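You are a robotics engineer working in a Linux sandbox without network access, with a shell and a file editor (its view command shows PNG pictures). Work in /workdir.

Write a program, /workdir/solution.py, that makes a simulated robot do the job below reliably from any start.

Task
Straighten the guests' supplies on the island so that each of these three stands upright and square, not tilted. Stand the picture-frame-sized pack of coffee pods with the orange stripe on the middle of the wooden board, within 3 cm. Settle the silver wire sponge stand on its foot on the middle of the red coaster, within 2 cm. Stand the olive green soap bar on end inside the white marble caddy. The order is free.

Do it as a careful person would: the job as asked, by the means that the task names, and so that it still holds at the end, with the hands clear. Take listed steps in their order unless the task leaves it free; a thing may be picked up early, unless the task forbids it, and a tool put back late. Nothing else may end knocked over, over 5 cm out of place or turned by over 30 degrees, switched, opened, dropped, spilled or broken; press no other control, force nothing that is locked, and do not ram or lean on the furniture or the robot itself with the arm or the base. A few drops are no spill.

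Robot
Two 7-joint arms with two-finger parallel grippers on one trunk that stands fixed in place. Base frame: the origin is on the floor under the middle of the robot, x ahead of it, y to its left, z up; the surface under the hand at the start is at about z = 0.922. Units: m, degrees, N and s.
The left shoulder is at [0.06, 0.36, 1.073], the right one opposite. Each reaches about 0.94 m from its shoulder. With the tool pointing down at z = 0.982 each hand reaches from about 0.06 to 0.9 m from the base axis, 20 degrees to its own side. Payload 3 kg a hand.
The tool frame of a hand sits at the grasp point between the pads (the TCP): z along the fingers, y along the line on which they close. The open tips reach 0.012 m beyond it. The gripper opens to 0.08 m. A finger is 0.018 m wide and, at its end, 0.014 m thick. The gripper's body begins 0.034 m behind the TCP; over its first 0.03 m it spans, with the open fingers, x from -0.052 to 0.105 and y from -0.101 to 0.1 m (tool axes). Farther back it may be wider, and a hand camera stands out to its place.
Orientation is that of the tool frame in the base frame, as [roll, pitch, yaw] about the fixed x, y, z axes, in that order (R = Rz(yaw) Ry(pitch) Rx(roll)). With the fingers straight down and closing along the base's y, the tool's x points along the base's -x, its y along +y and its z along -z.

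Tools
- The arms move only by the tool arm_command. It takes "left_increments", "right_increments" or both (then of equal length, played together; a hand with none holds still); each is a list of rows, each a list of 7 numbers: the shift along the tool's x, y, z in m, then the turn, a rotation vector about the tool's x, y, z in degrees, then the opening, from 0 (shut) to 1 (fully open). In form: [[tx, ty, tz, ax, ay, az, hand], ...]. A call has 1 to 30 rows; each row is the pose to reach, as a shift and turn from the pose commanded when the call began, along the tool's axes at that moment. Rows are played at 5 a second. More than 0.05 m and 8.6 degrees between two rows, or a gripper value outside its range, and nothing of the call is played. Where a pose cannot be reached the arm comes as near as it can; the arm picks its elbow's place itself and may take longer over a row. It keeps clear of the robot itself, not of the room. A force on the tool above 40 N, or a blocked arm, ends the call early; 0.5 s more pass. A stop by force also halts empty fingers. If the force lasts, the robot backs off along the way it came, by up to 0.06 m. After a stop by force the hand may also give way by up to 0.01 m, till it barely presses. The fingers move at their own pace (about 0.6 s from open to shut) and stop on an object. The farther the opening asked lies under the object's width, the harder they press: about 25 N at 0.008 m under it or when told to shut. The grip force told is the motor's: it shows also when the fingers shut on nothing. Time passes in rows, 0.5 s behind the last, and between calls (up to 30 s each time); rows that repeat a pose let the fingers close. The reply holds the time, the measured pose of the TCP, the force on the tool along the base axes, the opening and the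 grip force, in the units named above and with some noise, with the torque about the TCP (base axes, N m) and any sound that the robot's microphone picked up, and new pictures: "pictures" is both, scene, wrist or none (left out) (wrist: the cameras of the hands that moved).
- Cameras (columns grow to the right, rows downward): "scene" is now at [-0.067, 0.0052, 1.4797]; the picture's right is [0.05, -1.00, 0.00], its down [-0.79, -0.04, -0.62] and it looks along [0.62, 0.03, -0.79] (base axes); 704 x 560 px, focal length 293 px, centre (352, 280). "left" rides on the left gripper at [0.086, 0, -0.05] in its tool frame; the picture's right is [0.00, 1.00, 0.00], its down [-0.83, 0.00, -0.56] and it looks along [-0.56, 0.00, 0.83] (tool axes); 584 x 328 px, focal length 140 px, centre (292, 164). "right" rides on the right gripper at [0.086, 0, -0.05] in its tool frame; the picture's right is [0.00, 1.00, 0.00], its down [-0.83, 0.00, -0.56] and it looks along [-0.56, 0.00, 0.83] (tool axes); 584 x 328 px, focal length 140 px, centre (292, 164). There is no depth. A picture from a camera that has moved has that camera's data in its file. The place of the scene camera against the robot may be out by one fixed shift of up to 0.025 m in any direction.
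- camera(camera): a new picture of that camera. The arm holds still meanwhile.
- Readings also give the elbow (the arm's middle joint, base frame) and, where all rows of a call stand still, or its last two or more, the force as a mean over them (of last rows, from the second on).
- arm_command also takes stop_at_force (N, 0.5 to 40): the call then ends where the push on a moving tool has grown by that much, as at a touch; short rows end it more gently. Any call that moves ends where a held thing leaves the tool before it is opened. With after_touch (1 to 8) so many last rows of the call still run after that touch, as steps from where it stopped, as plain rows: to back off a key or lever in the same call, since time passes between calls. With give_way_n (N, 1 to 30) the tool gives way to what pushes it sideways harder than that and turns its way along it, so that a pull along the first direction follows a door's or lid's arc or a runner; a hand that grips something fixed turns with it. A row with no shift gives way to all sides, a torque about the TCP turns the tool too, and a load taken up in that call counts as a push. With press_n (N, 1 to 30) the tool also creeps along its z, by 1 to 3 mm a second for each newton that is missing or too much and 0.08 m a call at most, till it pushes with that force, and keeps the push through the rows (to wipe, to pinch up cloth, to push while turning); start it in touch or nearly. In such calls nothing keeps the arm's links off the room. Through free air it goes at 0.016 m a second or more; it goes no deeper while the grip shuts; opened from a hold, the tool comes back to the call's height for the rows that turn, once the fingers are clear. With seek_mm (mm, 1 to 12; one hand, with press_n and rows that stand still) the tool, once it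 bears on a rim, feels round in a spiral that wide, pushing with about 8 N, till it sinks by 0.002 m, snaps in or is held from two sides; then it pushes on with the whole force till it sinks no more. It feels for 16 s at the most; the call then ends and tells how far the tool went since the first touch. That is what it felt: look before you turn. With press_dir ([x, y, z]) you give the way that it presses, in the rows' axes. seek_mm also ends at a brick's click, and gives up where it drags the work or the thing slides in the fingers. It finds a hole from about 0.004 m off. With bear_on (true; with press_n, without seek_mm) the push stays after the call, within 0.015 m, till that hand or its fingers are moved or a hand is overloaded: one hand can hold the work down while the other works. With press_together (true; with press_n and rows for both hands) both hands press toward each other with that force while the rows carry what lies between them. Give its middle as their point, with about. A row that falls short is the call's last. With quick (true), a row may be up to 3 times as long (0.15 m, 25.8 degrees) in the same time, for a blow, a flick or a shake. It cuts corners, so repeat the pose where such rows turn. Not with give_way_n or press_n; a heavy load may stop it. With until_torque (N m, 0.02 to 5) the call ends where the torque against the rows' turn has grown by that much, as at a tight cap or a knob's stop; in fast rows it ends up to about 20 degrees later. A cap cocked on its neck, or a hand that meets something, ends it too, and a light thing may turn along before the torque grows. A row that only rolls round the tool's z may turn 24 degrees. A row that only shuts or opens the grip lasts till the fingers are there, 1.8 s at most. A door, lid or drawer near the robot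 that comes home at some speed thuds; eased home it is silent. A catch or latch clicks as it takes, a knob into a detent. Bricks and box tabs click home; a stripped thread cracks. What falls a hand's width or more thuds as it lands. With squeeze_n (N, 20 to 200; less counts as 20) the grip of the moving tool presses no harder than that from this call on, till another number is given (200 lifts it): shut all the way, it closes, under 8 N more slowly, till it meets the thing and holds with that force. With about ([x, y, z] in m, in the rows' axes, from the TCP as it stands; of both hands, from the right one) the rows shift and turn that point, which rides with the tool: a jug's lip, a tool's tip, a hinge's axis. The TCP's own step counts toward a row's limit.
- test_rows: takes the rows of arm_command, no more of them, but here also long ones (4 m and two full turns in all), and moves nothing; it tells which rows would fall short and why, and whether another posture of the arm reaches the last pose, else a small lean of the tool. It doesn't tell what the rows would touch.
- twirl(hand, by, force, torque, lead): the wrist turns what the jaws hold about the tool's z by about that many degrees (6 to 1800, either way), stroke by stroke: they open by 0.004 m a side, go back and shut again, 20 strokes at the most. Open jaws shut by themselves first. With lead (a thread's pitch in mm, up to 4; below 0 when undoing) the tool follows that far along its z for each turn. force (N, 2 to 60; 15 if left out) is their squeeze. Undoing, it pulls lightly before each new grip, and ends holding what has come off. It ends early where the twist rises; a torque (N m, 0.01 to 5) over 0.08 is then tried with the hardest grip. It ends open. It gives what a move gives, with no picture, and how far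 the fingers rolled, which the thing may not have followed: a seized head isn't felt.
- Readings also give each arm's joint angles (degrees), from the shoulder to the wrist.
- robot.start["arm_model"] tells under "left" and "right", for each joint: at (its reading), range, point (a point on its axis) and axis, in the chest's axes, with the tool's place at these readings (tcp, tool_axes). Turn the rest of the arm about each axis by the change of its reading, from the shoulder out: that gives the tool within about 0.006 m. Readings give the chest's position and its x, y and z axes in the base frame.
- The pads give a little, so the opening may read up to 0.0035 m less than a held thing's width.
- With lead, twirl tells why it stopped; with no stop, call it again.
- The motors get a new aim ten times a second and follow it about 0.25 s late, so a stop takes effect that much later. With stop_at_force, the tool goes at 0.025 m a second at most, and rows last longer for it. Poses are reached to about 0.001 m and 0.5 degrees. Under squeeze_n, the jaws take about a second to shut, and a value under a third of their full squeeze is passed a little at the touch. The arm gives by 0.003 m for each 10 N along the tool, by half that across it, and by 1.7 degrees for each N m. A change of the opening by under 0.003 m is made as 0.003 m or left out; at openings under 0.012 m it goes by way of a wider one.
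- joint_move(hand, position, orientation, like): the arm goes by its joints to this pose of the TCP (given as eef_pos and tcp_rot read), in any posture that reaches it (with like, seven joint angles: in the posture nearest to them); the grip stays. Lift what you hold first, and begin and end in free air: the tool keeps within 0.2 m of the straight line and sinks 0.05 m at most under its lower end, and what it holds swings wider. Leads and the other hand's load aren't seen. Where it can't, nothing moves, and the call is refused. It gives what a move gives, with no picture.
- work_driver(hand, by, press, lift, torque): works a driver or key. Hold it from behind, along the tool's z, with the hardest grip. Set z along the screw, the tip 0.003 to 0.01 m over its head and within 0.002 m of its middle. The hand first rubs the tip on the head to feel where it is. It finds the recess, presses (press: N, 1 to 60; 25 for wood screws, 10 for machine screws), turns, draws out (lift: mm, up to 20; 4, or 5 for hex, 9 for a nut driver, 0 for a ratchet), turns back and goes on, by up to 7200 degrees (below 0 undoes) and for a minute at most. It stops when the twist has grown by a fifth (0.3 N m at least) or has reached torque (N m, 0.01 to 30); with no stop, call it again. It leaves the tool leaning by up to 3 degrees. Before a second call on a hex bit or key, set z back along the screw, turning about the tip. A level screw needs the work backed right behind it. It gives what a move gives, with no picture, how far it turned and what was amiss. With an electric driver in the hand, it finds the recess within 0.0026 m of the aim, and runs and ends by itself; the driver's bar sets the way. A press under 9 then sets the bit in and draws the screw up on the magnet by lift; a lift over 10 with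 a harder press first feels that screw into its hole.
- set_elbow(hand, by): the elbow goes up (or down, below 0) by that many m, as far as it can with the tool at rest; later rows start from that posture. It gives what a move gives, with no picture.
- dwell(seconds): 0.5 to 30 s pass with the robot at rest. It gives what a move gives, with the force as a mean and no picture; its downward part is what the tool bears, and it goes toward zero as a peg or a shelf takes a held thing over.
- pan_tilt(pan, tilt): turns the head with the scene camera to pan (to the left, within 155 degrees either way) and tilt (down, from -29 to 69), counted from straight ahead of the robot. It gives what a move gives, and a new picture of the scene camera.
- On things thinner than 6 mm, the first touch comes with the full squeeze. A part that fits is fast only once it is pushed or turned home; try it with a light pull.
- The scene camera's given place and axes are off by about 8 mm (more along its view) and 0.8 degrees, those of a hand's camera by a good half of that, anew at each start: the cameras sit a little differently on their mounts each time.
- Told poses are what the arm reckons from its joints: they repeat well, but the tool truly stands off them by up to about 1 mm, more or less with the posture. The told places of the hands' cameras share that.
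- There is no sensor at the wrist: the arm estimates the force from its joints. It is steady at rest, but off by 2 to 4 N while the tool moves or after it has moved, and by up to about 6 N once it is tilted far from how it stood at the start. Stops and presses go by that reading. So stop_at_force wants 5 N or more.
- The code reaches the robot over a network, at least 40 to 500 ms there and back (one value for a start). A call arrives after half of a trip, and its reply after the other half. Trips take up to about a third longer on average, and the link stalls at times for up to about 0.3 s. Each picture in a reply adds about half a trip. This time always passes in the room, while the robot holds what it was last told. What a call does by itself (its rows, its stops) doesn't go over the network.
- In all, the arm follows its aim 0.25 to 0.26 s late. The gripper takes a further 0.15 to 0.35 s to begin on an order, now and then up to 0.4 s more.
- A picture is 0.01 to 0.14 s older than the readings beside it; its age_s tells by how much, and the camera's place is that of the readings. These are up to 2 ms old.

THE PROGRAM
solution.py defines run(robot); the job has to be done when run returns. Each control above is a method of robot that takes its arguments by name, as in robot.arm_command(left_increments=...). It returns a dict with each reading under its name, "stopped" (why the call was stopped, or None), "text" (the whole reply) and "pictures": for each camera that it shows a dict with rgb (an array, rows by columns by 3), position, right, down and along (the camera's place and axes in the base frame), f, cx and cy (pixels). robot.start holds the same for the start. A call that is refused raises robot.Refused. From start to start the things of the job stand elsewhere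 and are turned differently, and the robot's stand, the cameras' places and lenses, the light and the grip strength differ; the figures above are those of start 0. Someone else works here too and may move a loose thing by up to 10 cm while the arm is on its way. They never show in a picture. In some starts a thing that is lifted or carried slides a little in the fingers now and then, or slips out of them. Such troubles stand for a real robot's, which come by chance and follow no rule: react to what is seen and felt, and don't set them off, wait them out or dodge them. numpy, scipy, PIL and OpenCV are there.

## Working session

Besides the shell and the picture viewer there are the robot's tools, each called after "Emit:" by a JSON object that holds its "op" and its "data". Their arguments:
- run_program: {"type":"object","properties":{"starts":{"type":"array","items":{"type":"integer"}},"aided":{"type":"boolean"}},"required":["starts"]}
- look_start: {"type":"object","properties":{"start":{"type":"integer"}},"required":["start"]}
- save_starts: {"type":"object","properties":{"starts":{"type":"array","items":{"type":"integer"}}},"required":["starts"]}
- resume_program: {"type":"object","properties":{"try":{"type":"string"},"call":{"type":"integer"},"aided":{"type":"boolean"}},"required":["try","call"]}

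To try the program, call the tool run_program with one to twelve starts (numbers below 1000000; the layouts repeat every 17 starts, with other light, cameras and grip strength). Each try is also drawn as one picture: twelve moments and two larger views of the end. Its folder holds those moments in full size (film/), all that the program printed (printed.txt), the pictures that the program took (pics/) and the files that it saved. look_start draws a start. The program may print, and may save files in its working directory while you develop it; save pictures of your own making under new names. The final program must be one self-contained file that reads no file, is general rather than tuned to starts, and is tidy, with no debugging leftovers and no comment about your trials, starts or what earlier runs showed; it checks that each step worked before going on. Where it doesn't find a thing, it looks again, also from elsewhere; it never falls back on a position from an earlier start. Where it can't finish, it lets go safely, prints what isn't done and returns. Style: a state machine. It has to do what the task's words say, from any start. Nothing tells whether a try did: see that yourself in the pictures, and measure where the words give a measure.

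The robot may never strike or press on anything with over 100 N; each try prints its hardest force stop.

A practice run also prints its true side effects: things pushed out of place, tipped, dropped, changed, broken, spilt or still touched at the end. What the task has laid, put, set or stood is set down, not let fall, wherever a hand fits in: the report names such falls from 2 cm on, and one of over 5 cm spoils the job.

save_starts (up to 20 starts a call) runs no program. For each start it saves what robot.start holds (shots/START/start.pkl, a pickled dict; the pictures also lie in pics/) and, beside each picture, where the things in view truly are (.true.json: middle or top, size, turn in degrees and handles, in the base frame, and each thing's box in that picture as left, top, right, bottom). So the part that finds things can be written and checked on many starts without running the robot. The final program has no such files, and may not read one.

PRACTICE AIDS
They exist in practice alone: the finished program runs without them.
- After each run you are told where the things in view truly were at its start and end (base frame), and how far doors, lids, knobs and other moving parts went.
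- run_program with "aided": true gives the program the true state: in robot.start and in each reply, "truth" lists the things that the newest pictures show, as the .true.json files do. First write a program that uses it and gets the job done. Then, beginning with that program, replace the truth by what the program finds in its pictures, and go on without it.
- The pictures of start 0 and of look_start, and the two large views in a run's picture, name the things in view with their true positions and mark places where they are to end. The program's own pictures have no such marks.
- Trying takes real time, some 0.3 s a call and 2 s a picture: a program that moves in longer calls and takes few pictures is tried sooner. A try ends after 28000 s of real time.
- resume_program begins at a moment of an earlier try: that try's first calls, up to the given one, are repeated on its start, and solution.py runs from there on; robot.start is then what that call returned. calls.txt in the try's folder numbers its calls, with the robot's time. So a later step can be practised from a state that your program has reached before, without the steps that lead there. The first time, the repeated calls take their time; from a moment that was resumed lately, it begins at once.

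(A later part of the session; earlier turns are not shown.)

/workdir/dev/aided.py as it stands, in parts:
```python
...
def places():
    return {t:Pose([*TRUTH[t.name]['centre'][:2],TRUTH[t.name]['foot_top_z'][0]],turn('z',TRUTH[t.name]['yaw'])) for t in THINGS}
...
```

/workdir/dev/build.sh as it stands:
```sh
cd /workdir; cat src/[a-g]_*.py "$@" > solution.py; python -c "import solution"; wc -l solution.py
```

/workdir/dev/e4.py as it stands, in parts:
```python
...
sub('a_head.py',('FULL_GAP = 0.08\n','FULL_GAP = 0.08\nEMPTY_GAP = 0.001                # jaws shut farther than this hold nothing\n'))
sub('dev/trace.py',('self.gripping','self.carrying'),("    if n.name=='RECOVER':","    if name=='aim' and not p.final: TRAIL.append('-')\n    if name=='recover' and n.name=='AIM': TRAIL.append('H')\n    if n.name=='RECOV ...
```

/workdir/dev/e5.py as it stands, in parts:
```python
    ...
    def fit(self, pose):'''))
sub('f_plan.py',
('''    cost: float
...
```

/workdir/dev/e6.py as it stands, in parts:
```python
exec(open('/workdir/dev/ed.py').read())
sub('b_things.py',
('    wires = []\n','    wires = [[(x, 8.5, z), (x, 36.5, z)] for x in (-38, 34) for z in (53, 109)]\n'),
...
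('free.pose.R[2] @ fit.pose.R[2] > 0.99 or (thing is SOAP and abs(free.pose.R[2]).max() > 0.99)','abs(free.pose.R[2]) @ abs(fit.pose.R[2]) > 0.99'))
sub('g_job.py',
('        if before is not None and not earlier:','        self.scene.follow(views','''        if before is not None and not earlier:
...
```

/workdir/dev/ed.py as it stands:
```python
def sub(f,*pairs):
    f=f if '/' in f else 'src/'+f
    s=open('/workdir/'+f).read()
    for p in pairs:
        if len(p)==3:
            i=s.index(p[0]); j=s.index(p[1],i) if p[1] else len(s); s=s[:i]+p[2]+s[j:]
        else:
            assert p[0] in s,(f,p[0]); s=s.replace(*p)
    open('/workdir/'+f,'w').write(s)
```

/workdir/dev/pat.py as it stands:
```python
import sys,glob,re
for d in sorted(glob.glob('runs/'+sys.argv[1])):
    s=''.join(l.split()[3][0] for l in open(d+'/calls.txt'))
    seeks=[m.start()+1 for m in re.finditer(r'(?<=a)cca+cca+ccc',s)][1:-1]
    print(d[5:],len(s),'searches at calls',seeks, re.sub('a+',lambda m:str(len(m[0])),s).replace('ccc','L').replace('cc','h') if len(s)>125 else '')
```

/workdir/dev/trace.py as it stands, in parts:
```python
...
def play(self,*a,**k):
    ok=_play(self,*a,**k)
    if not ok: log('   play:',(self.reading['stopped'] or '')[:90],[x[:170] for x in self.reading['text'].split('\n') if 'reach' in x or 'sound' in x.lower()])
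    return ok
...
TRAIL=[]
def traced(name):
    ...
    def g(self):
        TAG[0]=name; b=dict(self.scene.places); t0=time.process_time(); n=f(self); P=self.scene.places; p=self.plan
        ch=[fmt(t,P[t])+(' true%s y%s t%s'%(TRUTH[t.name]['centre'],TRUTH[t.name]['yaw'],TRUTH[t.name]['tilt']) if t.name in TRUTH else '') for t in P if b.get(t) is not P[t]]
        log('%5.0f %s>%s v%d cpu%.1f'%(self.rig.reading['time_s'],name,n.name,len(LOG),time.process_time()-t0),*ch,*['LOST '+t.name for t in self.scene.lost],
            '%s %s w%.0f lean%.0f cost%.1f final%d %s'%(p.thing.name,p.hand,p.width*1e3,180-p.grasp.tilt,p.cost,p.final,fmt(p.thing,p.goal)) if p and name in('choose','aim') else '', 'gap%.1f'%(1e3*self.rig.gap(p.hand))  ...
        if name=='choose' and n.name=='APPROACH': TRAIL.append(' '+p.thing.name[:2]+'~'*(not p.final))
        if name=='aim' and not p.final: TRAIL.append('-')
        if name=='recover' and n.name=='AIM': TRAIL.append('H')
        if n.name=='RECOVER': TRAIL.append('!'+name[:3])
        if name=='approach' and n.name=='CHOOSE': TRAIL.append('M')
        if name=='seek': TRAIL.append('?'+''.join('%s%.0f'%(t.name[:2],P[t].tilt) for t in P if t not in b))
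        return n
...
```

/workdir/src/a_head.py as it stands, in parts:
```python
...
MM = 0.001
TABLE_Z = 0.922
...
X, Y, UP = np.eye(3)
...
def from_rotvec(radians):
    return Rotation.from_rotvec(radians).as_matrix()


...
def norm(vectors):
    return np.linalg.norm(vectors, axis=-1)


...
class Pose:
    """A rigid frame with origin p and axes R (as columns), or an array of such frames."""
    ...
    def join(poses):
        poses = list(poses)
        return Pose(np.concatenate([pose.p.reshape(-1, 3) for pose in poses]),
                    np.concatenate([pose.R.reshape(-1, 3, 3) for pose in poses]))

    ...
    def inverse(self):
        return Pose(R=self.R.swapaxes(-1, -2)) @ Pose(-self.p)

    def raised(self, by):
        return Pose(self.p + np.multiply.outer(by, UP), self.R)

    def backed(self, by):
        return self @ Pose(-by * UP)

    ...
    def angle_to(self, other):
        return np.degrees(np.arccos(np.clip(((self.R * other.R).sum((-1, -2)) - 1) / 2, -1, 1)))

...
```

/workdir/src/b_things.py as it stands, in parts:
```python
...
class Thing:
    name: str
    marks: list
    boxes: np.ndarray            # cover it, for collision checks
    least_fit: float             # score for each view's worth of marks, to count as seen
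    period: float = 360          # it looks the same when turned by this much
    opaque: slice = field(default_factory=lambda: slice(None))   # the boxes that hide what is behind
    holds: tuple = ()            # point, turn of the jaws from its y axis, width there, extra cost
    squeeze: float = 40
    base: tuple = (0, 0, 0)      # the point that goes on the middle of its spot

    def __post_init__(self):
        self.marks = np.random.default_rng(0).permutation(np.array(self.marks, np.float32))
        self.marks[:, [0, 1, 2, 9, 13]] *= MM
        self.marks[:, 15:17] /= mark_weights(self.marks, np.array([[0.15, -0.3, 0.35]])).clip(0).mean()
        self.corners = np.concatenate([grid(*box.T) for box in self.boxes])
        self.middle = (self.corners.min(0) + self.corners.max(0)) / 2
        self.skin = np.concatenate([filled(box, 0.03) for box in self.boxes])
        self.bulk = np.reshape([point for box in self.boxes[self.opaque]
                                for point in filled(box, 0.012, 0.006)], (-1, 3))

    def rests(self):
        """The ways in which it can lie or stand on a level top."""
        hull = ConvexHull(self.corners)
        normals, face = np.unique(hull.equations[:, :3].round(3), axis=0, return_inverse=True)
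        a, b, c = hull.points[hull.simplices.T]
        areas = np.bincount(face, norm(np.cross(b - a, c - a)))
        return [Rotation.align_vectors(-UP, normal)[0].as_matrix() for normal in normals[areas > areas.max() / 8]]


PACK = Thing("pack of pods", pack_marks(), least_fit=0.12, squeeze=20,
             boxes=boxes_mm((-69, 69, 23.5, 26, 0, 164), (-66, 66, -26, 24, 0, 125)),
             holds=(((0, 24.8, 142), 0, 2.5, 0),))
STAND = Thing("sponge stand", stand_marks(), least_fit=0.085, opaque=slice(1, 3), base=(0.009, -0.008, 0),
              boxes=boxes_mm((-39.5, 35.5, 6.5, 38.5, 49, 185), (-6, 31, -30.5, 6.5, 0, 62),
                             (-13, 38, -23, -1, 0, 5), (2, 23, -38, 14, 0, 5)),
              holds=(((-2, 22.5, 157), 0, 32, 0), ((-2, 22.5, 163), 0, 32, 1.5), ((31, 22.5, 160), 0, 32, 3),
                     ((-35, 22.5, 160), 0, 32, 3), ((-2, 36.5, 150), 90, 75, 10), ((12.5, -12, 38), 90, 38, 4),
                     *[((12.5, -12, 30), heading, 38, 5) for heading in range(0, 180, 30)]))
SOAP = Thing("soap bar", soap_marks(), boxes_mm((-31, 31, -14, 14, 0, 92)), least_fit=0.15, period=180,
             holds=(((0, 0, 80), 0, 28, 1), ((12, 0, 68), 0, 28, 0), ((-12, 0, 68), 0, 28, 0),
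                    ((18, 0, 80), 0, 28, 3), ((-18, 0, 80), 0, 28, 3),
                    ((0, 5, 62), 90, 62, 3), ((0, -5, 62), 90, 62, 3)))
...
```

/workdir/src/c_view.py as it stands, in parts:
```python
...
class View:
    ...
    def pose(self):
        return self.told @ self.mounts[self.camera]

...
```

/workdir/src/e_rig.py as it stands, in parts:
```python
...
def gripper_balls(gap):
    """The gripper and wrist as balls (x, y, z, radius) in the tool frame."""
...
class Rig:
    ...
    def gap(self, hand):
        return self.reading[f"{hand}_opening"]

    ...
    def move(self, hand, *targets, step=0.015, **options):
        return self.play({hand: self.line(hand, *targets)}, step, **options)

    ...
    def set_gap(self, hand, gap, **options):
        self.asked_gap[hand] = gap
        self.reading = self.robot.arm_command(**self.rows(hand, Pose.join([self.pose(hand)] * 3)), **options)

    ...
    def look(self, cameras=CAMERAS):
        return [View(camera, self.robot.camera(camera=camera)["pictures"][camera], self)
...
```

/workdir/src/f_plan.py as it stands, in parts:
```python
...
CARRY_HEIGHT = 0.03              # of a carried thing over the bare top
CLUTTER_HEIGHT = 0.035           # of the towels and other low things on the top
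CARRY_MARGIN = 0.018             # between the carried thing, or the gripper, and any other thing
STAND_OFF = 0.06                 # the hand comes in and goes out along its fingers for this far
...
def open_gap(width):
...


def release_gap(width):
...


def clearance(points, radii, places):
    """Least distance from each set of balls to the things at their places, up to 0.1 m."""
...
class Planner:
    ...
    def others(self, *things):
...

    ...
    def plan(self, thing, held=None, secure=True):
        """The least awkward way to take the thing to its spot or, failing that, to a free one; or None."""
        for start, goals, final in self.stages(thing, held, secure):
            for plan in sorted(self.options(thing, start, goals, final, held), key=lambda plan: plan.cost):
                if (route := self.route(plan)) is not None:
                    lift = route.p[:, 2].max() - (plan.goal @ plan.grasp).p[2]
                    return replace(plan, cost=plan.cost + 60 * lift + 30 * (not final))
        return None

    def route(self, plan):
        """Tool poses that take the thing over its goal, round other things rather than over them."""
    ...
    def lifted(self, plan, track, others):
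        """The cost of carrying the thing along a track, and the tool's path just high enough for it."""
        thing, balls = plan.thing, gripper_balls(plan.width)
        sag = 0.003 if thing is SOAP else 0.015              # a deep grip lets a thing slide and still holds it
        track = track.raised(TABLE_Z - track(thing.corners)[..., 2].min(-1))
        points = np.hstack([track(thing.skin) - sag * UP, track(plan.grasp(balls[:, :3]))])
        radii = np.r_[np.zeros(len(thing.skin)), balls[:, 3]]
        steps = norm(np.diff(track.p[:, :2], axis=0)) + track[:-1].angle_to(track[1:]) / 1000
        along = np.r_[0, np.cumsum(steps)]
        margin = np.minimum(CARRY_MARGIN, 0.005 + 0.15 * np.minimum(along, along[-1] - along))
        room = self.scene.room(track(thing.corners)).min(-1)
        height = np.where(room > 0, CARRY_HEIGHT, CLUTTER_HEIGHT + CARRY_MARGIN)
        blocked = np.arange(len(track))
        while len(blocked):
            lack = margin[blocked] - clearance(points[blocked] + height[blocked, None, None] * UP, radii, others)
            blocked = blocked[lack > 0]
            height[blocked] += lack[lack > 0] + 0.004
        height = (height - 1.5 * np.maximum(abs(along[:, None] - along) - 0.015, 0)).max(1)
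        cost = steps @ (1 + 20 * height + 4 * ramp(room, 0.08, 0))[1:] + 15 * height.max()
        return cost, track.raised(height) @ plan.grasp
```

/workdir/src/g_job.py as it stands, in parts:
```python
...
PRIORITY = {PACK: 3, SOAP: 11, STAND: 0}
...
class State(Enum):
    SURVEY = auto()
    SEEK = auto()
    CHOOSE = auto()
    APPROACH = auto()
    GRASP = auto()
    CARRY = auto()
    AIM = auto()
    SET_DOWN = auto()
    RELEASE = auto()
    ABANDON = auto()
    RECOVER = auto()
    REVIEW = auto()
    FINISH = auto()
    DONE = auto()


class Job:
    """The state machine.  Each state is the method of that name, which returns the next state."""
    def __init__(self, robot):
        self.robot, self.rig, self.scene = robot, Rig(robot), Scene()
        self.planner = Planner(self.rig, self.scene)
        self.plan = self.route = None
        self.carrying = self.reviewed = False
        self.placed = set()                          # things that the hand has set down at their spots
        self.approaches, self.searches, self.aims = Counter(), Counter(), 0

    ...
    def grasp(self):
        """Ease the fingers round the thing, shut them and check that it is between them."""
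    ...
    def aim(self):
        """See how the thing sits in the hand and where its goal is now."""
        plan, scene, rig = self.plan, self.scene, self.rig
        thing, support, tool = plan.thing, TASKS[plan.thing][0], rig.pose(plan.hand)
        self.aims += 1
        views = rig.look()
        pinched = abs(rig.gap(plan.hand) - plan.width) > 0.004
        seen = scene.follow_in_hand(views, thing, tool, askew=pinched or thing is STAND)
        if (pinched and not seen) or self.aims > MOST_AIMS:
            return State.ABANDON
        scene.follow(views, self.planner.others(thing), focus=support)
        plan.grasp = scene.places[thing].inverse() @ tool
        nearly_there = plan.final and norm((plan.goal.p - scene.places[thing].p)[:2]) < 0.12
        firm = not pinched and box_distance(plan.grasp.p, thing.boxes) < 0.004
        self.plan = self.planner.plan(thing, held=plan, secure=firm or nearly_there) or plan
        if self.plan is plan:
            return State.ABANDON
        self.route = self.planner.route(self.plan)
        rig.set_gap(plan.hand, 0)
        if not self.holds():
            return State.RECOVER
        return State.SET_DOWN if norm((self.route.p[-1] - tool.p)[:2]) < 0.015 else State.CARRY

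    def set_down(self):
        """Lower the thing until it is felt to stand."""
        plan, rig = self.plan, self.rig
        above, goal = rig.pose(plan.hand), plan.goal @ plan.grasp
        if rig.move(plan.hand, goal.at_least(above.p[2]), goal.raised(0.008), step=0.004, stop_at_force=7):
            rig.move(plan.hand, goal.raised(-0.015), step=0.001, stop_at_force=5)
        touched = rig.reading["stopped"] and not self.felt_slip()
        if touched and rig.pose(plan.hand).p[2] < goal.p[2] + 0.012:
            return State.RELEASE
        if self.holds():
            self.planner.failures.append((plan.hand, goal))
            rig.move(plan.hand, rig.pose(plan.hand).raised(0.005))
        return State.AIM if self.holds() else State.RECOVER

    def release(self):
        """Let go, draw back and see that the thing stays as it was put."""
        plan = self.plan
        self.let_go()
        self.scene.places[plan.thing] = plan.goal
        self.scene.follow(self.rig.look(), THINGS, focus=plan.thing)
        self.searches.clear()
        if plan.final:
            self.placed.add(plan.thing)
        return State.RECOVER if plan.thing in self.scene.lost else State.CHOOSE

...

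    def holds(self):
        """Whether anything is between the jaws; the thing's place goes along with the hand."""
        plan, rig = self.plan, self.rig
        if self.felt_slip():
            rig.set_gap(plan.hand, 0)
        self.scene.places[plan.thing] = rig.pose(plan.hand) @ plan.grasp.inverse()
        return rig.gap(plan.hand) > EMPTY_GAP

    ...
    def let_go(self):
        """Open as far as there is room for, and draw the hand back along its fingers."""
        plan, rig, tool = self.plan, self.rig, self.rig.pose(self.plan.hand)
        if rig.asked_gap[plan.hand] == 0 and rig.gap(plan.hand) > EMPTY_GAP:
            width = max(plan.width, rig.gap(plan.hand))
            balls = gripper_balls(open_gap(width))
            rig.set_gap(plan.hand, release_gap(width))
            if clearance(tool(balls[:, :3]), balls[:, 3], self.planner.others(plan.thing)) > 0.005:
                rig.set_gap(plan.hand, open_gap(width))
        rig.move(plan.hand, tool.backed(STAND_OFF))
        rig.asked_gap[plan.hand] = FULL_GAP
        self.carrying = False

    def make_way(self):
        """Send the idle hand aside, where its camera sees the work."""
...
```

View /workdir/dev/a.png

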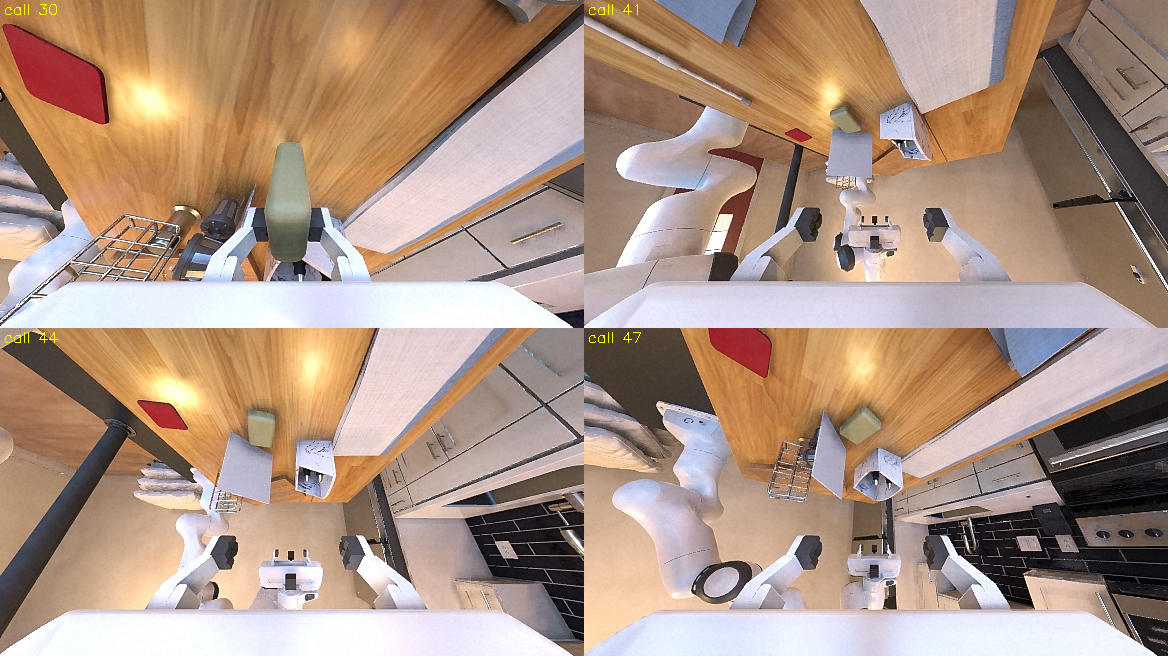

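Emit:
{"op": "run_program", "data": {"starts": [1012,1013,1014,1015,1016]}}

```text
start 1012: the program ran to its end; ended at 376 s after 189 calls; force stops 0; side effects: none; picture: runs/012_start1012/film.png
truly, at the start (base frame, m): pack of refillable pods middle [0.363, 0.335, 1.004], turned -90.0 degrees; serving board top [0.402, -0.137, 0.944], turned -88.0 degrees; wire sponge stand middle [0.369, 0.133, 1.014], turned 139.0 degrees; silicone coaster middle [0.236, 0.231, 0.924], turned 124.0 degrees; olive soap bar middle [0.493, 0.384, 0.968], turned 121.0 degrees; marble caddy well top [0.597, 0.141, 0.929], turned -90.0 degrees; marble caddy middle [0.597, 0.141, 0.985], turned -90.0 degrees; bottle stopper middle [0.58, 0.162, 0.975], turned -96.0 degrees; bottle stopper middle [0.611, 0.193, 0.983], turned -96.0 degrees; wooden board middle [0.402, -0.137, 0.933], turned -88.0 degrees; sprung end of the grey-tipped tension rod middle [0.3, 0.517, 0.93], slid to -0.0 (shut 0.0, open 0.05)
truly, at the end (base frame, m): pack of refillable pods middle [0.403, -0.136, 1.026], turned -88.0 degrees; serving board top [0.402, -0.137, 0.944], turned -88.0 degrees; wire sponge stand middle [0.237, 0.229, 1.019], turned -145.0 degrees; silicone coaster middle [0.225, 0.231, 0.924], turned 127.0 degrees; olive soap bar middle [0.597, 0.116, 0.975], turned -180.0 degrees; sprung end of the grey-tipped tension rod middle [0.3, 0.517, 0.93], slid to -0.0 (shut 0.0, open 0.05); wooden board middle [0.402, -0.137, 0.933], turned -88.0 degrees; white-tipped tension rod middle [0.353, -0.369, 0.885], turned 0.0 degrees; sprung end of the white-tipped tension rod middle [0.542, -0.369, 0.885], slid to -0.0 (shut 0.0, open 0.05); bottle stopper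 middle [0.611, 0.193, 0.983], turned -96.0 degrees; bottle stopper middle [0.58, 0.162, 0.975], turned -96.0 degrees; hand towel middle [0.525, 0.648, 0.933], its own corners [[0.437, 0.51, 0.925], [0.444, 0.507, 0.93], [0.451, 0.509, 0.936], [0.438, 0.525, 0.941]], 26% lying open; marble caddy middle [0.597, 0.141, 0.985], turned -90.0 degrees
truly, parts that move: sprung end of the grey-tipped tension rod slides from 0 (shut) to 50 (open) mm: -0 at the start, -0 to -0 on the way, -0 at the end; sprung end of the white-tipped tension rod slides from 0 (shut) to 50 (open) mm: -0 at the start, -0 to -0 on the way, -0 at the end; left island drawer slides from 0 (shut) to 300 (open) mm: 0 at the start, 0 to 0 on the way, 0 at the end; right island drawer slides from 0 (shut) to 300 (open) mm: 0 at the start, 0 to 0 on the way, 0 at the end

start 1013: the program ran to its end; ended at 287 s after 144 calls; force stops 0; side effects: none; picture: runs/012_start1013/film.png
truly, at the start (base frame, m): pack of refillable pods middle [0.54, 0.077, 1.004], turned -90.0 degrees; serving board top [0.611, -0.271, 0.944], turned 154.0 degrees; wire sponge stand middle [0.259, -0.147, 1.014], turned 98.0 degrees; silicone coaster middle [0.436, 0.004, 0.924], turned -149.0 degrees; olive soap bar middle [0.444, 0.281, 0.968], turned 104.0 degrees; marble caddy well top [0.647, 0.041, 0.929], turned -90.0 degrees; wooden board middle [0.611, -0.271, 0.933], turned 154.0 degrees; bottle stopper middle [0.661, 0.093, 0.983], turned -96.0 degrees; bottle stopper middle [0.63, 0.062, 0.975], turned -96.0 degrees; sprung end of the white-tipped tension rod middle [0.592, -0.469, 0.885], slid to -0.0 (shut 0.0, open 0.05); marble caddy middle [0.647, 0.041, 0.985], turned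 -90.0 degrees; sprung end of the grey-tipped tension rod middle [0.35, 0.417, 0.93], slid to -0.0 (shut 0.0, open 0.05); white-tipped tension rod middle [0.403, -0.469, 0.885], turned 0.0 degrees
truly, at the end (base frame, m): pack of refillable pods middle [0.61, -0.272, 1.026], turned -117.0 degrees; serving board top [0.611, -0.271, 0.944], turned 154.0 degrees; wire sponge stand middle [0.435, -0.009, 1.019], turned 120.0 degrees; silicone coaster middle [0.436, 0.004, 0.924], turned -149.0 degrees; olive soap bar middle [0.646, 0.014, 0.975], turned -179.0 degrees; sprung end of the grey-tipped tension rod middle [0.35, 0.417, 0.93], slid to -0.0 (shut 0.0, open 0.05); wooden board middle [0.611, -0.271, 0.933], turned 154.0 degrees; hand towel middle [0.575, 0.548, 0.933], its own corners [[0.487, 0.41, 0.925], [0.494, 0.407, 0.93], [0.501, 0.409, 0.936], [0.488, 0.425, 0.941]], 26% lying open; grey-tipped tension rod middle [0.35, 0.605, 0.93], turned -90.0 degrees; white-tipped tension rod middle [0.403, -0.469, 0.885], turned 0.0 degrees; sprung end of the white-tipped tension rod middle [0.592, -0.469, 0.885], slid to -0.0 (shut 0.0, open 0.05)
truly, parts that move: sprung end of the white-tipped tension rod slides from 0 (shut) to 50 (open) mm: -0 at the start, -0 to -0 on the way, -0 at the end; sprung end of the grey-tipped tension rod slides from 0 (shut) to 50 (open) mm: -0 at the start, -0 to -0 on the way, -0 at the end; left island drawer slides from 0 (shut) to 300 (open) mm: 0 at the start, 0 to 0 on the way, 0 at the end; right island drawer slides from 0 (shut) to 300 (open) mm: 0 at the start, 0 to 0 on the way, 0 at the end

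start 1014: the program ran to its end; ended at 363 s after 169 calls; force stops 0; side effects: sponge stand is still touched; picture: runs/012_start1014/film.png
truly, at the start (base frame, m): pack of refillable pods middle [0.206, 0.1, 1.004], turned -90.0 degrees; serving board top [0.479, -0.18, 0.944], turned 11.0 degrees; wire sponge stand middle [0.223, -0.114, 1.014], turned 70.0 degrees; silicone coaster middle [0.286, 0.304, 0.924], turned 117.0 degrees; olive soap bar middle [0.347, 0.059, 0.968], turned -31.0 degrees; marble caddy well top [0.597, 0.091, 0.929], turned -90.0 degrees; wooden board middle [0.479, -0.18, 0.933], turned 11.0 degrees; bottle stopper middle [0.611, 0.143, 0.983], turned -96.0 degrees; bottle stopper middle [0.58, 0.112, 0.975], turned -96.0 degrees; marble caddy middle [0.597, 0.091, 0.985], turned -90.0 degrees; sprung end of the grey-tipped tension rod middle [0.3, 0.467, 0.93], slid to -0.0 (shut 0.0, open 0.05); sprung end of the white-tipped tension rod middle [0.542, -0.419, 0.885], slid to -0.0 (shut 0.0, open 0.05); hand towel middle [0.739, 0.399, 0.928], its own corners [[0.651, 0.117, 0.925], [0.654, 0.117, 0.931], [0.657, 0.674, 0.931], [0.655, 0.676, 0.925]], 53% lying open; hand towel middle [0.525, 0.598, 0.933], its own corners [[0.437, 0.46, 0.925], [0.444, 0.457, 0.93], [0.451, 0.459, 0.936], [0.438, 0.475, 0.941]], 26% lying open; white-tipped tension rod middle [0.353, -0.419, 0.885], turned 0.0 degrees
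truly, at the end (base frame, m): pack of refillable pods middle [0.479, -0.177, 1.026], turned -79.0 degrees; serving board top [0.479, -0.18, 0.944], turned 11.0 degrees; wire sponge stand middle [0.391, 0.399, 1.184], turned 86.0 degrees; silicone coaster middle [0.27, 0.322, 0.924], turned 119.0 degrees; olive soap bar middle [0.597, 0.064, 0.975], turned 0.0 degrees; sprung end of the grey-tipped tension rod middle [0.3, 0.467, 0.93], slid to -0.0 (shut 0.0, open 0.05); wooden board middle [0.479, -0.18, 0.933], turned 11.0 degrees; white-tipped tension rod middle [0.353, -0.419, 0.885], turned 0.0 degrees; hand towel middle [0.525, 0.598, 0.933], its own corners [[0.437, 0.46, 0.925], [0.444, 0.457, 0.93], [0.451, 0.459, 0.936], [0.438, 0.475, 0.941]], 26% lying open; sprung end of the white-tipped tension rod middle [0.542, -0.419, 0.885], slid to -0.0 (shut 0.0, open 0.05); bottle stopper middle [0.611, 0.143, 0.983], turned -96.0 degrees; grey-tipped tension rod middle [0.3, 0.655, 0.93], turned -90.0 degrees
truly, parts that move: sprung end of the grey-tipped tension rod slides from 0 (shut) to 50 (open) mm: -0 at the start, -0 to -0 on the way, -0 at the end; sprung end of the white-tipped tension rod slides from 0 (shut) to 50 (open) mm: -0 at the start, -0 to -0 on the way, -0 at the end; right island drawer slides from 0 (shut) to 300 (open) mm: 0 at the start, 0 to 0 on the way, 0 at the end; left island drawer slides from 0 (shut) to 300 (open) mm: 0 at the start, 0 to 0 on the way, 0 at the end
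Not done: the sponge stand does not stand at its place (coaster).

start 1015: the program ran to its end; ended at 302 s after 170 calls; force stops 0; side effects: none; picture: runs/012_start1015/film.png
truly, at the start (base frame, m): pack of refillable pods middle [0.599, 0.017, 1.004], turned -90.0 degrees; serving board top [0.696, -0.263, 0.944], turned 18.0 degrees; wire sponge stand middle [0.405, 0.003, 1.014], turned 36.0 degrees; silicone coaster middle [0.383, 0.23, 0.924], turned -55.0 degrees; olive soap bar middle [0.681, 0.172, 0.968], turned 75.0 degrees; sprung end of the grey-tipped tension rod middle [0.45, 0.417, 0.93], slid to -0.0 (shut 0.0, open 0.05); wooden board middle [0.696, -0.263, 0.933], turned 18.0 degrees; bottle stopper middle [0.73, 0.062, 0.975], turned -96.0 degrees; marble caddy middle [0.747, 0.041, 0.985], turned -90.0 degrees; bottle stopper middle [0.761, 0.093, 0.983], turned -96.0 degrees; grey-tipped tension rod middle [0.45, 0.605, 0.93], turned -90.0 degrees; right island drawer middle [0.481, -0.071, 0.784], slid to 0.0 (shut 0.0, open 0.3); hand towel middle [0.675, 0.548, 0.933], its own corners [[0.587, 0.41, 0.925], [0.594, 0.407, 0.93], [0.601, 0.409, 0.936], [0.588, 0.425, 0.941]], 26% lying open; white-tipped tension rod middle [0.503, -0.469, 0.885], turned 0.0 degrees; left island drawer middle [0.481, 0.488, 0.784], slid to 0.0 (shut 0.0, open 0.3)
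truly, at the end (base frame, m): pack of refillable pods middle [0.697, -0.263, 1.026], turned -72.0 degrees; serving board top [0.696, -0.263, 0.944], turned 18.0 degrees; wire sponge stand middle [0.371, 0.23, 1.019], turned 35.0 degrees; silicone coaster middle [0.383, 0.23, 0.924], turned -55.0 degrees; olive soap bar middle [0.75, 0.012, 0.975], turned 0.0 degrees; sprung end of the grey-tipped tension rod middle [0.45, 0.417, 0.93], slid to -0.0 (shut 0.0, open 0.05); grey-tipped tension rod middle [0.45, 0.605, 0.93], turned -90.0 degrees; white-tipped tension rod middle [0.503, -0.469, 0.885], turned 0.0 degrees; wooden board middle [0.696, -0.263, 0.933], turned 18.0 degrees; hand towel middle [0.675, 0.548, 0.933], its own corners [[0.587, 0.41, 0.925], [0.594, 0.407, 0.93], [0.601, 0.409, 0.936], [0.588, 0.425, 0.941]], 26% lying open
truly, parts that move: sprung end of the grey-tipped tension rod slides from 0 (shut) to 50 (open) mm: -0 at the start, -0 to -0 on the way, -0 at the end; right island drawer slides from 0 (shut) to 300 (open) mm: 0 at the start, 0 to 0 on the way, 0 at the end; left island drawer slides from 0 (shut) to 300 (open) mm: 0 at the start, 0 to 0 on the way, 0 at the end; sprung end of the white-tipped tension rod slides from 0 (shut) to 50 (open) mm: -0 at the start, -0 to -0 on the way, -0 at the end

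start 1016: the program ran to its end; ended at 225 s after 119 calls; force stops 0; side effects: none; picture: runs/012_start1016/film.png
truly, at the start (base frame, m): pack of refillable pods middle [0.537, 0.114, 1.004], turned -90.0 degrees; serving board top [0.634, -0.181, 0.944], turned 157.0 degrees; wire sponge stand middle [0.265, -0.252, 1.014], turned -11.0 degrees; silicone coaster middle [0.265, 0.09, 0.924], turned -86.0 degrees; olive soap bar middle [0.311, 0.305, 0.968], turned 150.0 degrees; marble caddy well top [0.646, 0.091, 0.929], turned -90.0 degrees; bottle stopper middle [0.66, 0.143, 0.983], turned -96.0 degrees; bottle stopper middle [0.629, 0.112, 0.975], turned -96.0 degrees; marble caddy middle [0.646, 0.091, 0.985], turned -90.0 degrees; hand towel middle [0.789, 0.399, 0.928], its own corners [[0.701, 0.117, 0.925], [0.704, 0.117, 0.931], [0.707, 0.674, 0.931], [0.704, 0.677, 0.925]], 53% lying open; wooden board middle [0.634, -0.181, 0.933], turned 157.0 degrees; sprung end of the grey-tipped tension rod middle [0.35, 0.467, 0.93], slid to -0.0 (shut 0.0, open 0.05); hand towel middle [0.575, 0.599, 0.933], its own corners [[0.486, 0.46, 0.925], [0.494, 0.457, 0.93], [0.501, 0.459, 0.936], [0.488, 0.475, 0.941]], 26% lying open
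truly, at the end (base frame, m): pack of refillable pods middle [0.633, -0.18, 1.026], turned -113.0 degrees; serving board top [0.634, -0.181, 0.944], turned 157.0 degrees; wire sponge stand middle [0.254, 0.097, 1.019], turned 4.0 degrees; silicone coaster middle [0.265, 0.09, 0.924], turned -86.0 degrees; olive soap bar middle [0.645, 0.066, 0.975], turned 1.0 degrees; sprung end of the grey-tipped tension rod middle [0.35, 0.467, 0.93], slid to -0.0 (shut 0.0, open 0.05); white-tipped tension rod middle [0.403, -0.419, 0.885], turned 0.0 degrees; hand towel middle [0.575, 0.599, 0.933], its own corners [[0.486, 0.46, 0.925], [0.494, 0.457, 0.93], [0.501, 0.459, 0.936], [0.488, 0.475, 0.941]], 26% lying open; wooden board middle [0.634, -0.181, 0.933], turned 157.0 degrees; grey-tipped tension rod middle [0.35, 0.655, 0.93], turned -90.0 degrees; sprung end of the white-tipped tension rod middle [0.592, -0.419, 0.885], slid to -0.0 (shut 0.0, open 0.05)
truly, parts that move: sprung end of the grey-tipped tension rod slides from 0 (shut) to 50 (open) mm: -0 at the start, -0 to -0 on the way, -0 at the end; sprung end of the white-tipped tension rod slides from 0 (shut) to 50 (open) mm: -0 at the start, -0 to -0 on the way, -0 at the end; left island drawer slides from 0 (shut) to 300 (open) mm: 0 at the start, 0 to 0 on the way, 0 at the end; right island drawer slides from 0 (shut) to 300 (open) mm: 0 at the start, 0 to 0 on the way, 0 at the end
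```

```bash
cd /workdir; python dev/pat.py '012_*'; cat > dev/calls.py <<'E'
import glob,cv2,numpy as np,sys
d='runs/'+sys.argv[1]
s=''.join(l.split()[3][0] for l in open(d+'/calls.txt'))
pics=[p for p in sorted(glob.glob(d+'/pics/*.png')) if '/000_' not in p]; at=dict(zip([i+1 for i,c in enumerate(s) if c in 'pc'],pics))
cam,lo,hi=sys.argv[2],int(sys.argv[3]),int(sys.argv[4]); ims=[]
for k,p in at.items():
    if lo<=k<=hi and cam in p:
        im=cv2.imread(p); im=im[100:400,100:550].copy() if cam=='scene' else im[:300,92:492].copy(); cv2.putText(im,f'call {k}',(3,14),0,.5,(0,255,255),1); ims.append(im)
ims+=[0*ims[0]]*(-len(ims)%4)
cv2.imwrite('dev/a.png',np.vstack([np.hstack(ims[i:i+4]) for i in range(0,len(ims),4)]))
E
python dev/calls.py 012_start1014 left 92 130
```

```text
012_start1012 189 searches at calls [75, 105] pL1h1h1L2L1L1L2L2L3L6L3L1L1L8h1h1L2L1L1L8h1h1L2L1L1L2L2L5L3L1L1L3L2L6L2h1h1L
012_start1013 144 searches at calls [69] pL2h1h1L2L1L1L3L6L3j1L1L1L9h1h1L2j1L1L1L2L5L3L1L1L2L6L2h1h1L
012_start1014 169 searches at calls [129, 141, 151] pL1h1h1L2L1L1L2L2L5L3L1L1L3L6L3j1L1L1L4L3L3L2L2L9h1h1L3h1h1L1h1h1L1h1h1L
012_start1015 170 searches at calls [66] pL2h1h1L2L1L1L3L6L3L1L1L8h1h1L2L1L1L3L6L3L1L1L2L7L3L1L1L2L5L3h1h1L
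012_start1016 119 searches at calls [] 
```

View /workdir/dev/a.png

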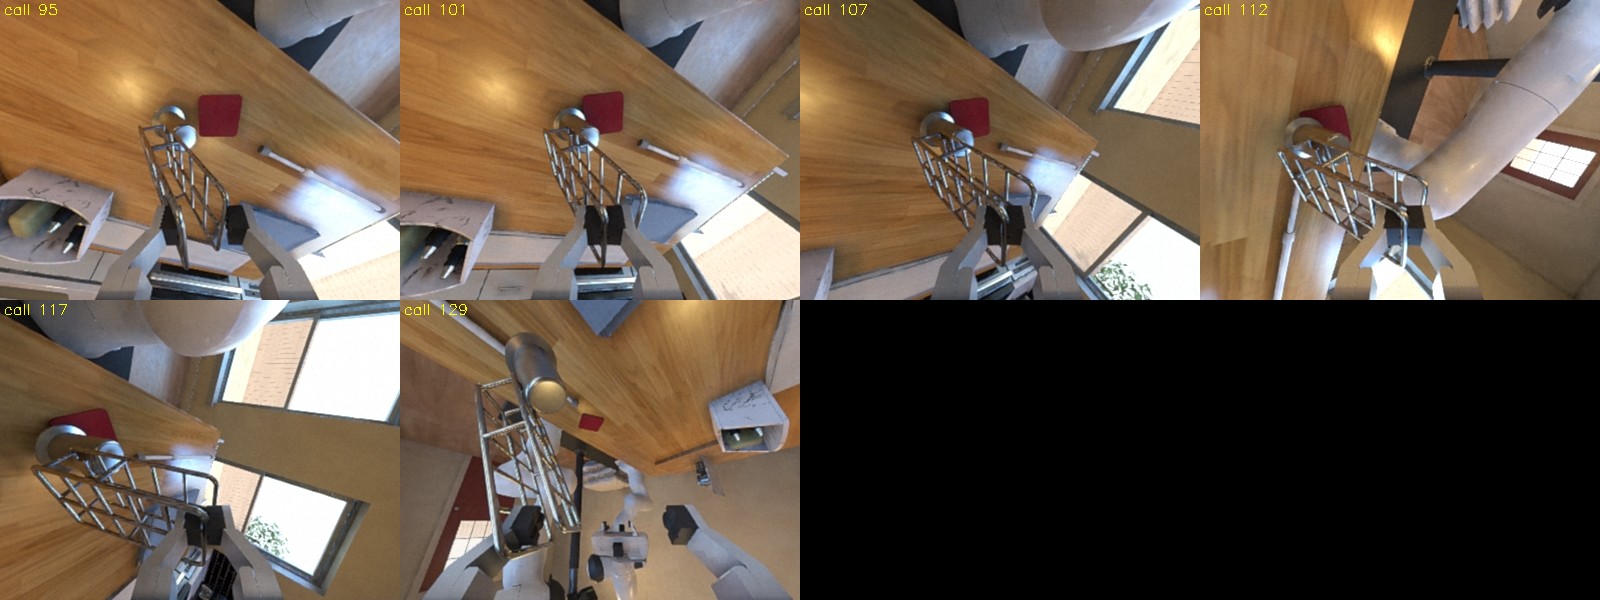

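```bash
cd /workdir; cp -r src dev/src_v1; python - <<'E'
exec(open('/workdir/dev/ed.py').read())
sub('b_things.py',("    squeeze: float = 40\n","""    squeeze: float = 40
    sag: float = 0               # room to leave under it on the way, lest it drag if it slides in the fingers
"""),("least_fit=0.12, squeeze=20,","least_fit=0.12, squeeze=20, sag=0.038,"),
("opaque=slice(1, 3), base=(0.009, -0.008, 0),","opaque=slice(1, 3),\n              sag=0.044, base=(0.009, -0.008, 0),"),
("\n\nPACK = Thing(",'''
    def tipping_up(self, place):
        """The motion, step by step, that tips it upright about its lowest corner."""
        pivot = min(place(self.corners), key=lambda corner: corner[2])
        swing = Rotation.align_vectors(UP, place.R[:, 2])[0].as_rotvec()
        return Pose(pivot, from_rotvec(np.outer(np.linspace(0, 1, 13), swing))) @ Pose(-pivot)


PACK = Thing('''))
sub('f_plan.py',("        sag = 0.003 if thing is SOAP","        room = self.scene.room(track",'''        track = track.raised(TABLE_Z - track(thing.corners)[..., 2].min(-1))
        steps = norm(np.diff(track.p[:, :2], axis=0)) + track[:-1].angle_to(track[1:]) / 1000
        along = np.r_[0, np.cumsum(steps)]
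        margin = np.minimum(CARRY_MARGIN, 0.005 + 0.15 * np.minimum(along, along[-1] - along))
        sagging = track.raised(-np.maximum(thing.sag - margin, 0.003))
        points = np.hstack([sagging(thing.skin), track(plan.grasp(balls[:, :3]))])
        radii = np.r_[np.zeros(len(thing.skin)), balls[:, 3]]
'''),("CARRY_HEIGHT, CLUTTER_HEIGHT + CARRY_MARGIN)","max(CARRY_HEIGHT, thing.sag), CLUTTER_HEIGHT + CARRY_MARGIN)"),
("lift = route.p[:, 2].max() - (plan.goal @ plan.grasp).p[2]","lift = route.p[:, 2].max() - (plan.goal @ plan.grasp).p[2]"))
sub('g_job.py',("    RELEASE = auto()\n","    TIP_UP = auto()\n    RELEASE = auto()\n"),
("        self.carrying = self.reviewed = False\n","""        self.carrying = self.reviewed = False
        self.dangle = Pose()                         # how the held thing hangs off its planned, upright pose
"""),
("""        views = rig.look()
        pinched = abs(rig.gap(plan.hand) - plan.width) > 0.004
""","""        views, pinched = rig.look(), self.pinches()
        scene.places[thing], self.dangle = scene.places[thing] @ self.dangle, Pose()
"""),
("""        plan.grasp = scene.places[thing].inverse() @ tool
        nearly_there""","""        place = scene.places[thing]
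        if pinched and place.tilt < 35:              # it would swing back if it were turned upright in the air
            scene.places[thing] = thing.tipping_up(place)[-1] @ place
            self.dangle = scene.places[thing].inverse() @ place
        plan.grasp = scene.places[thing].inverse() @ tool
        nearly_there"""),("norm((plan.goal.p - scene.places[thing].p)[:2]) < 0.12","norm((plan.goal.p - place.p)[:2]) < 0.12"),
("            return State.RELEASE\n","            return State.TIP_UP if self.dangle.tilt > 1 else State.RELEASE\n"),
("    def release(self):",'''    def tip_up(self):
        """Tip a thing that hung askew onto its foot, now that the foot's edge is down."""
        plan, tool = self.plan, self.rig.pose(self.plan.hand)
        motion = plan.thing.tipping_up(tool @ plan.grasp.inverse() @ self.dangle)
        arrived = self.rig.play({plan.hand: motion @ tool}, step=0.003, degrees=2, stop_at_force=12)
        return State.RELEASE if arrived else State.RECOVER

    def release(self):'''),
("    def holds(self):",'''    def pinches(self):
        """Whether the jaws have lost the planned hold and have the thing by a wire or a corner."""
        return abs(self.rig.gap(self.plan.hand) - self.plan.width) > 0.004

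    def holds(self):'''),
("            width = max(plan.width, rig.gap(plan.hand))","        rig.move(plan.hand, tool.backed(STAND_OFF))","""            width, pinched = rig.gap(plan.hand), self.pinches()
            balls = gripper_balls(open_gap(width))
            room = clearance(tool(balls[:, :3]), balls[:, 3], self.planner.others(plan.thing))
            rig.set_gap(plan.hand, release_gap(width))
            if room > 0.005 and not pinched:
                rig.set_gap(plan.hand, open_gap(width))
"""),("        self.carrying = False\n\n    def make_way","        self.carrying, self.dangle = False, Pose()\n\n    def make_way"))
sub('dev/trace.py',("        if name=='aim' and not p.final","        if name=='tip_up': TRAIL.append('T%.0f'%self.dangle.tilt)\n        if name=='aim' and not p.final"),
("'gap%.1f'%(1e3*self.rig.gap(p.hand))","'gap%.1f d%.0f'%(1e3*self.rig.gap(p.hand),self.dangle.tilt)"))
E
cat > dev/pinch.py <<'E'

import os
START=int((os.getcwd()+' start0').split('start')[1].split()[0])
PINCH=[[(16,8.5,186),(16,36.5,186),(-20,36.5,187),(-2,36.5,184),(-20,8.5,188)][START%5]]
for t in (PACK,SOAP): PRIORITY[t]=-99
_due=Job.is_due
Job.is_due=lambda self,t: t is STAND and _due(self,t)
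_carry=Job.carry
def carry(self):
    plan,rig=self.plan,self.rig
    if PINCH and plan.thing is STAND:
        T=plan.start@Pose(np.array(PINCH.pop())*MM,plan.grasp.R); h=plan.hand; old=rig.pose(h)
        rig.set_gap(h,.045); rig.move(h,old.backed(.06)); rig.set_gap(h,.014); rig.move(h,T.backed(.03),T,step=.006); rig.set_gap(h,0)
        rig.move(h,T.raised(.015),step=.005); TRAIL.append('!PINCH')
        R=self.route[1:max(3,round((.5,.9)[START%2]*len(self.route)))]
        rig.play({h:Pose.join([rig.pose(h),R])},step=.014,degrees=5)
        return State.AIM if self.holds() else State.RECOVER
    return _carry(self)
Job.carry=carry
Job.finish=lambda self: State.DONE
E
sh dev/build.sh dev/trace.py dev/pinch.py
```

```text
1575 solution.py
```

```bash
cd /workdir && ls && ls dev src runs | head -100 && cat dev/build.sh && cat dev/pinch.py && wc -l src/*
```

```text
dev
pics
runs
shots
solution.py
src
start0
dev:
a.png
aided.py
b.png
base.py
build.sh
c1.png
c2.png
c3.png
cal0.py
cal1.py
calls.py
col.pkl
crop.py
drops.py
e1.py
e2.py
e3.py
e4.py
e5.py
e6.py
ed.py
final_v1.py
h.py
l.sh
ls.py
m0.png
m002.pkl
m1.png
m2.png
m4.png
m5.png
mont.py
o0.txt
o1.txt
pat.py
pinch.py
rect.py
rect2.py
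rect3.py
show.py
src_v1
t1.py
t10.py
t11.py
t12.py
t13.py
t14.py
t15.py
t16.py
t17.py
t18.py
t19.py
t2.py
t20.py
t21.py
t22.py
t23.py
t24.py
t25.py
t26.py
t27.py
t28.py
t3.py
t4.py
t5.py
t6.py
t6_0.pkl
t6_1.pkl
t7.py
t7_a.pkl
t7_b.pkl
t7s.py
t8.py
t9.py
trace.py
trouble.py

runs:
002_start0
003_start0
004_start13
004_start5
004_start6
004_start8
005_start17
005_start18
005_start19
005_start20
005_start21
005_start24
005_start26
005_start27
005_start28
005_start29
005_start31
005_start33
006_start17
006_start20
006_start21
cd /workdir; cat src/[a-g]_*.py "$@" > solution.py; python -c "import solution"; wc -l solution.py

import os
START=int((os.getcwd()+' start0').split('start')[1].split()[0])
PINCH=[[(16,8.5,186),(16,36.5,186),(-20,36.5,187),(-2,36.5,184),(-20,8.5,188)][START%5]]
for t in (PACK,SOAP): PRIORITY[t]=-99
_due=Job.is_due
Job.is_due=lambda self,t: t is STAND and _due(self,t)
_carry=Job.carry
def carry(self):
    plan,rig=self.plan,self.rig
    if PINCH and plan.thing is STAND:
        T=plan.start@Pose(np.array(PINCH.pop())*MM,plan.grasp.R); h=plan.hand; old=rig.pose(h)
        rig.set_gap(h,.045); rig.move(h,old.backed(.06)); rig.set_gap(h,.014); rig.move(h,T.backed(.03),T,step=.006); rig.set_gap(h,0)
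        rig.move(h,T.raised(.015),step=.005); TRAIL.append('!PINCH')
        R=self.route[1:max(3,round((.5,.9)[START%2]*len(self.route)))]
        rig.play({h:Pose.join([rig.pose(h),R])},step=.014,degrees=5)
        return State.AIM if self.holds() else State.RECOVER
    return _carry(self)
Job.carry=carry
Job.finish=lambda self: State.DONE
  145 src/a_head.py
  192 src/b_things.py
  200 src/c_view.py
  232 src/d_find.py
  192 src/e_rig.py
  202 src/f_plan.py
  342 src/g_job.py
 1505 total
```

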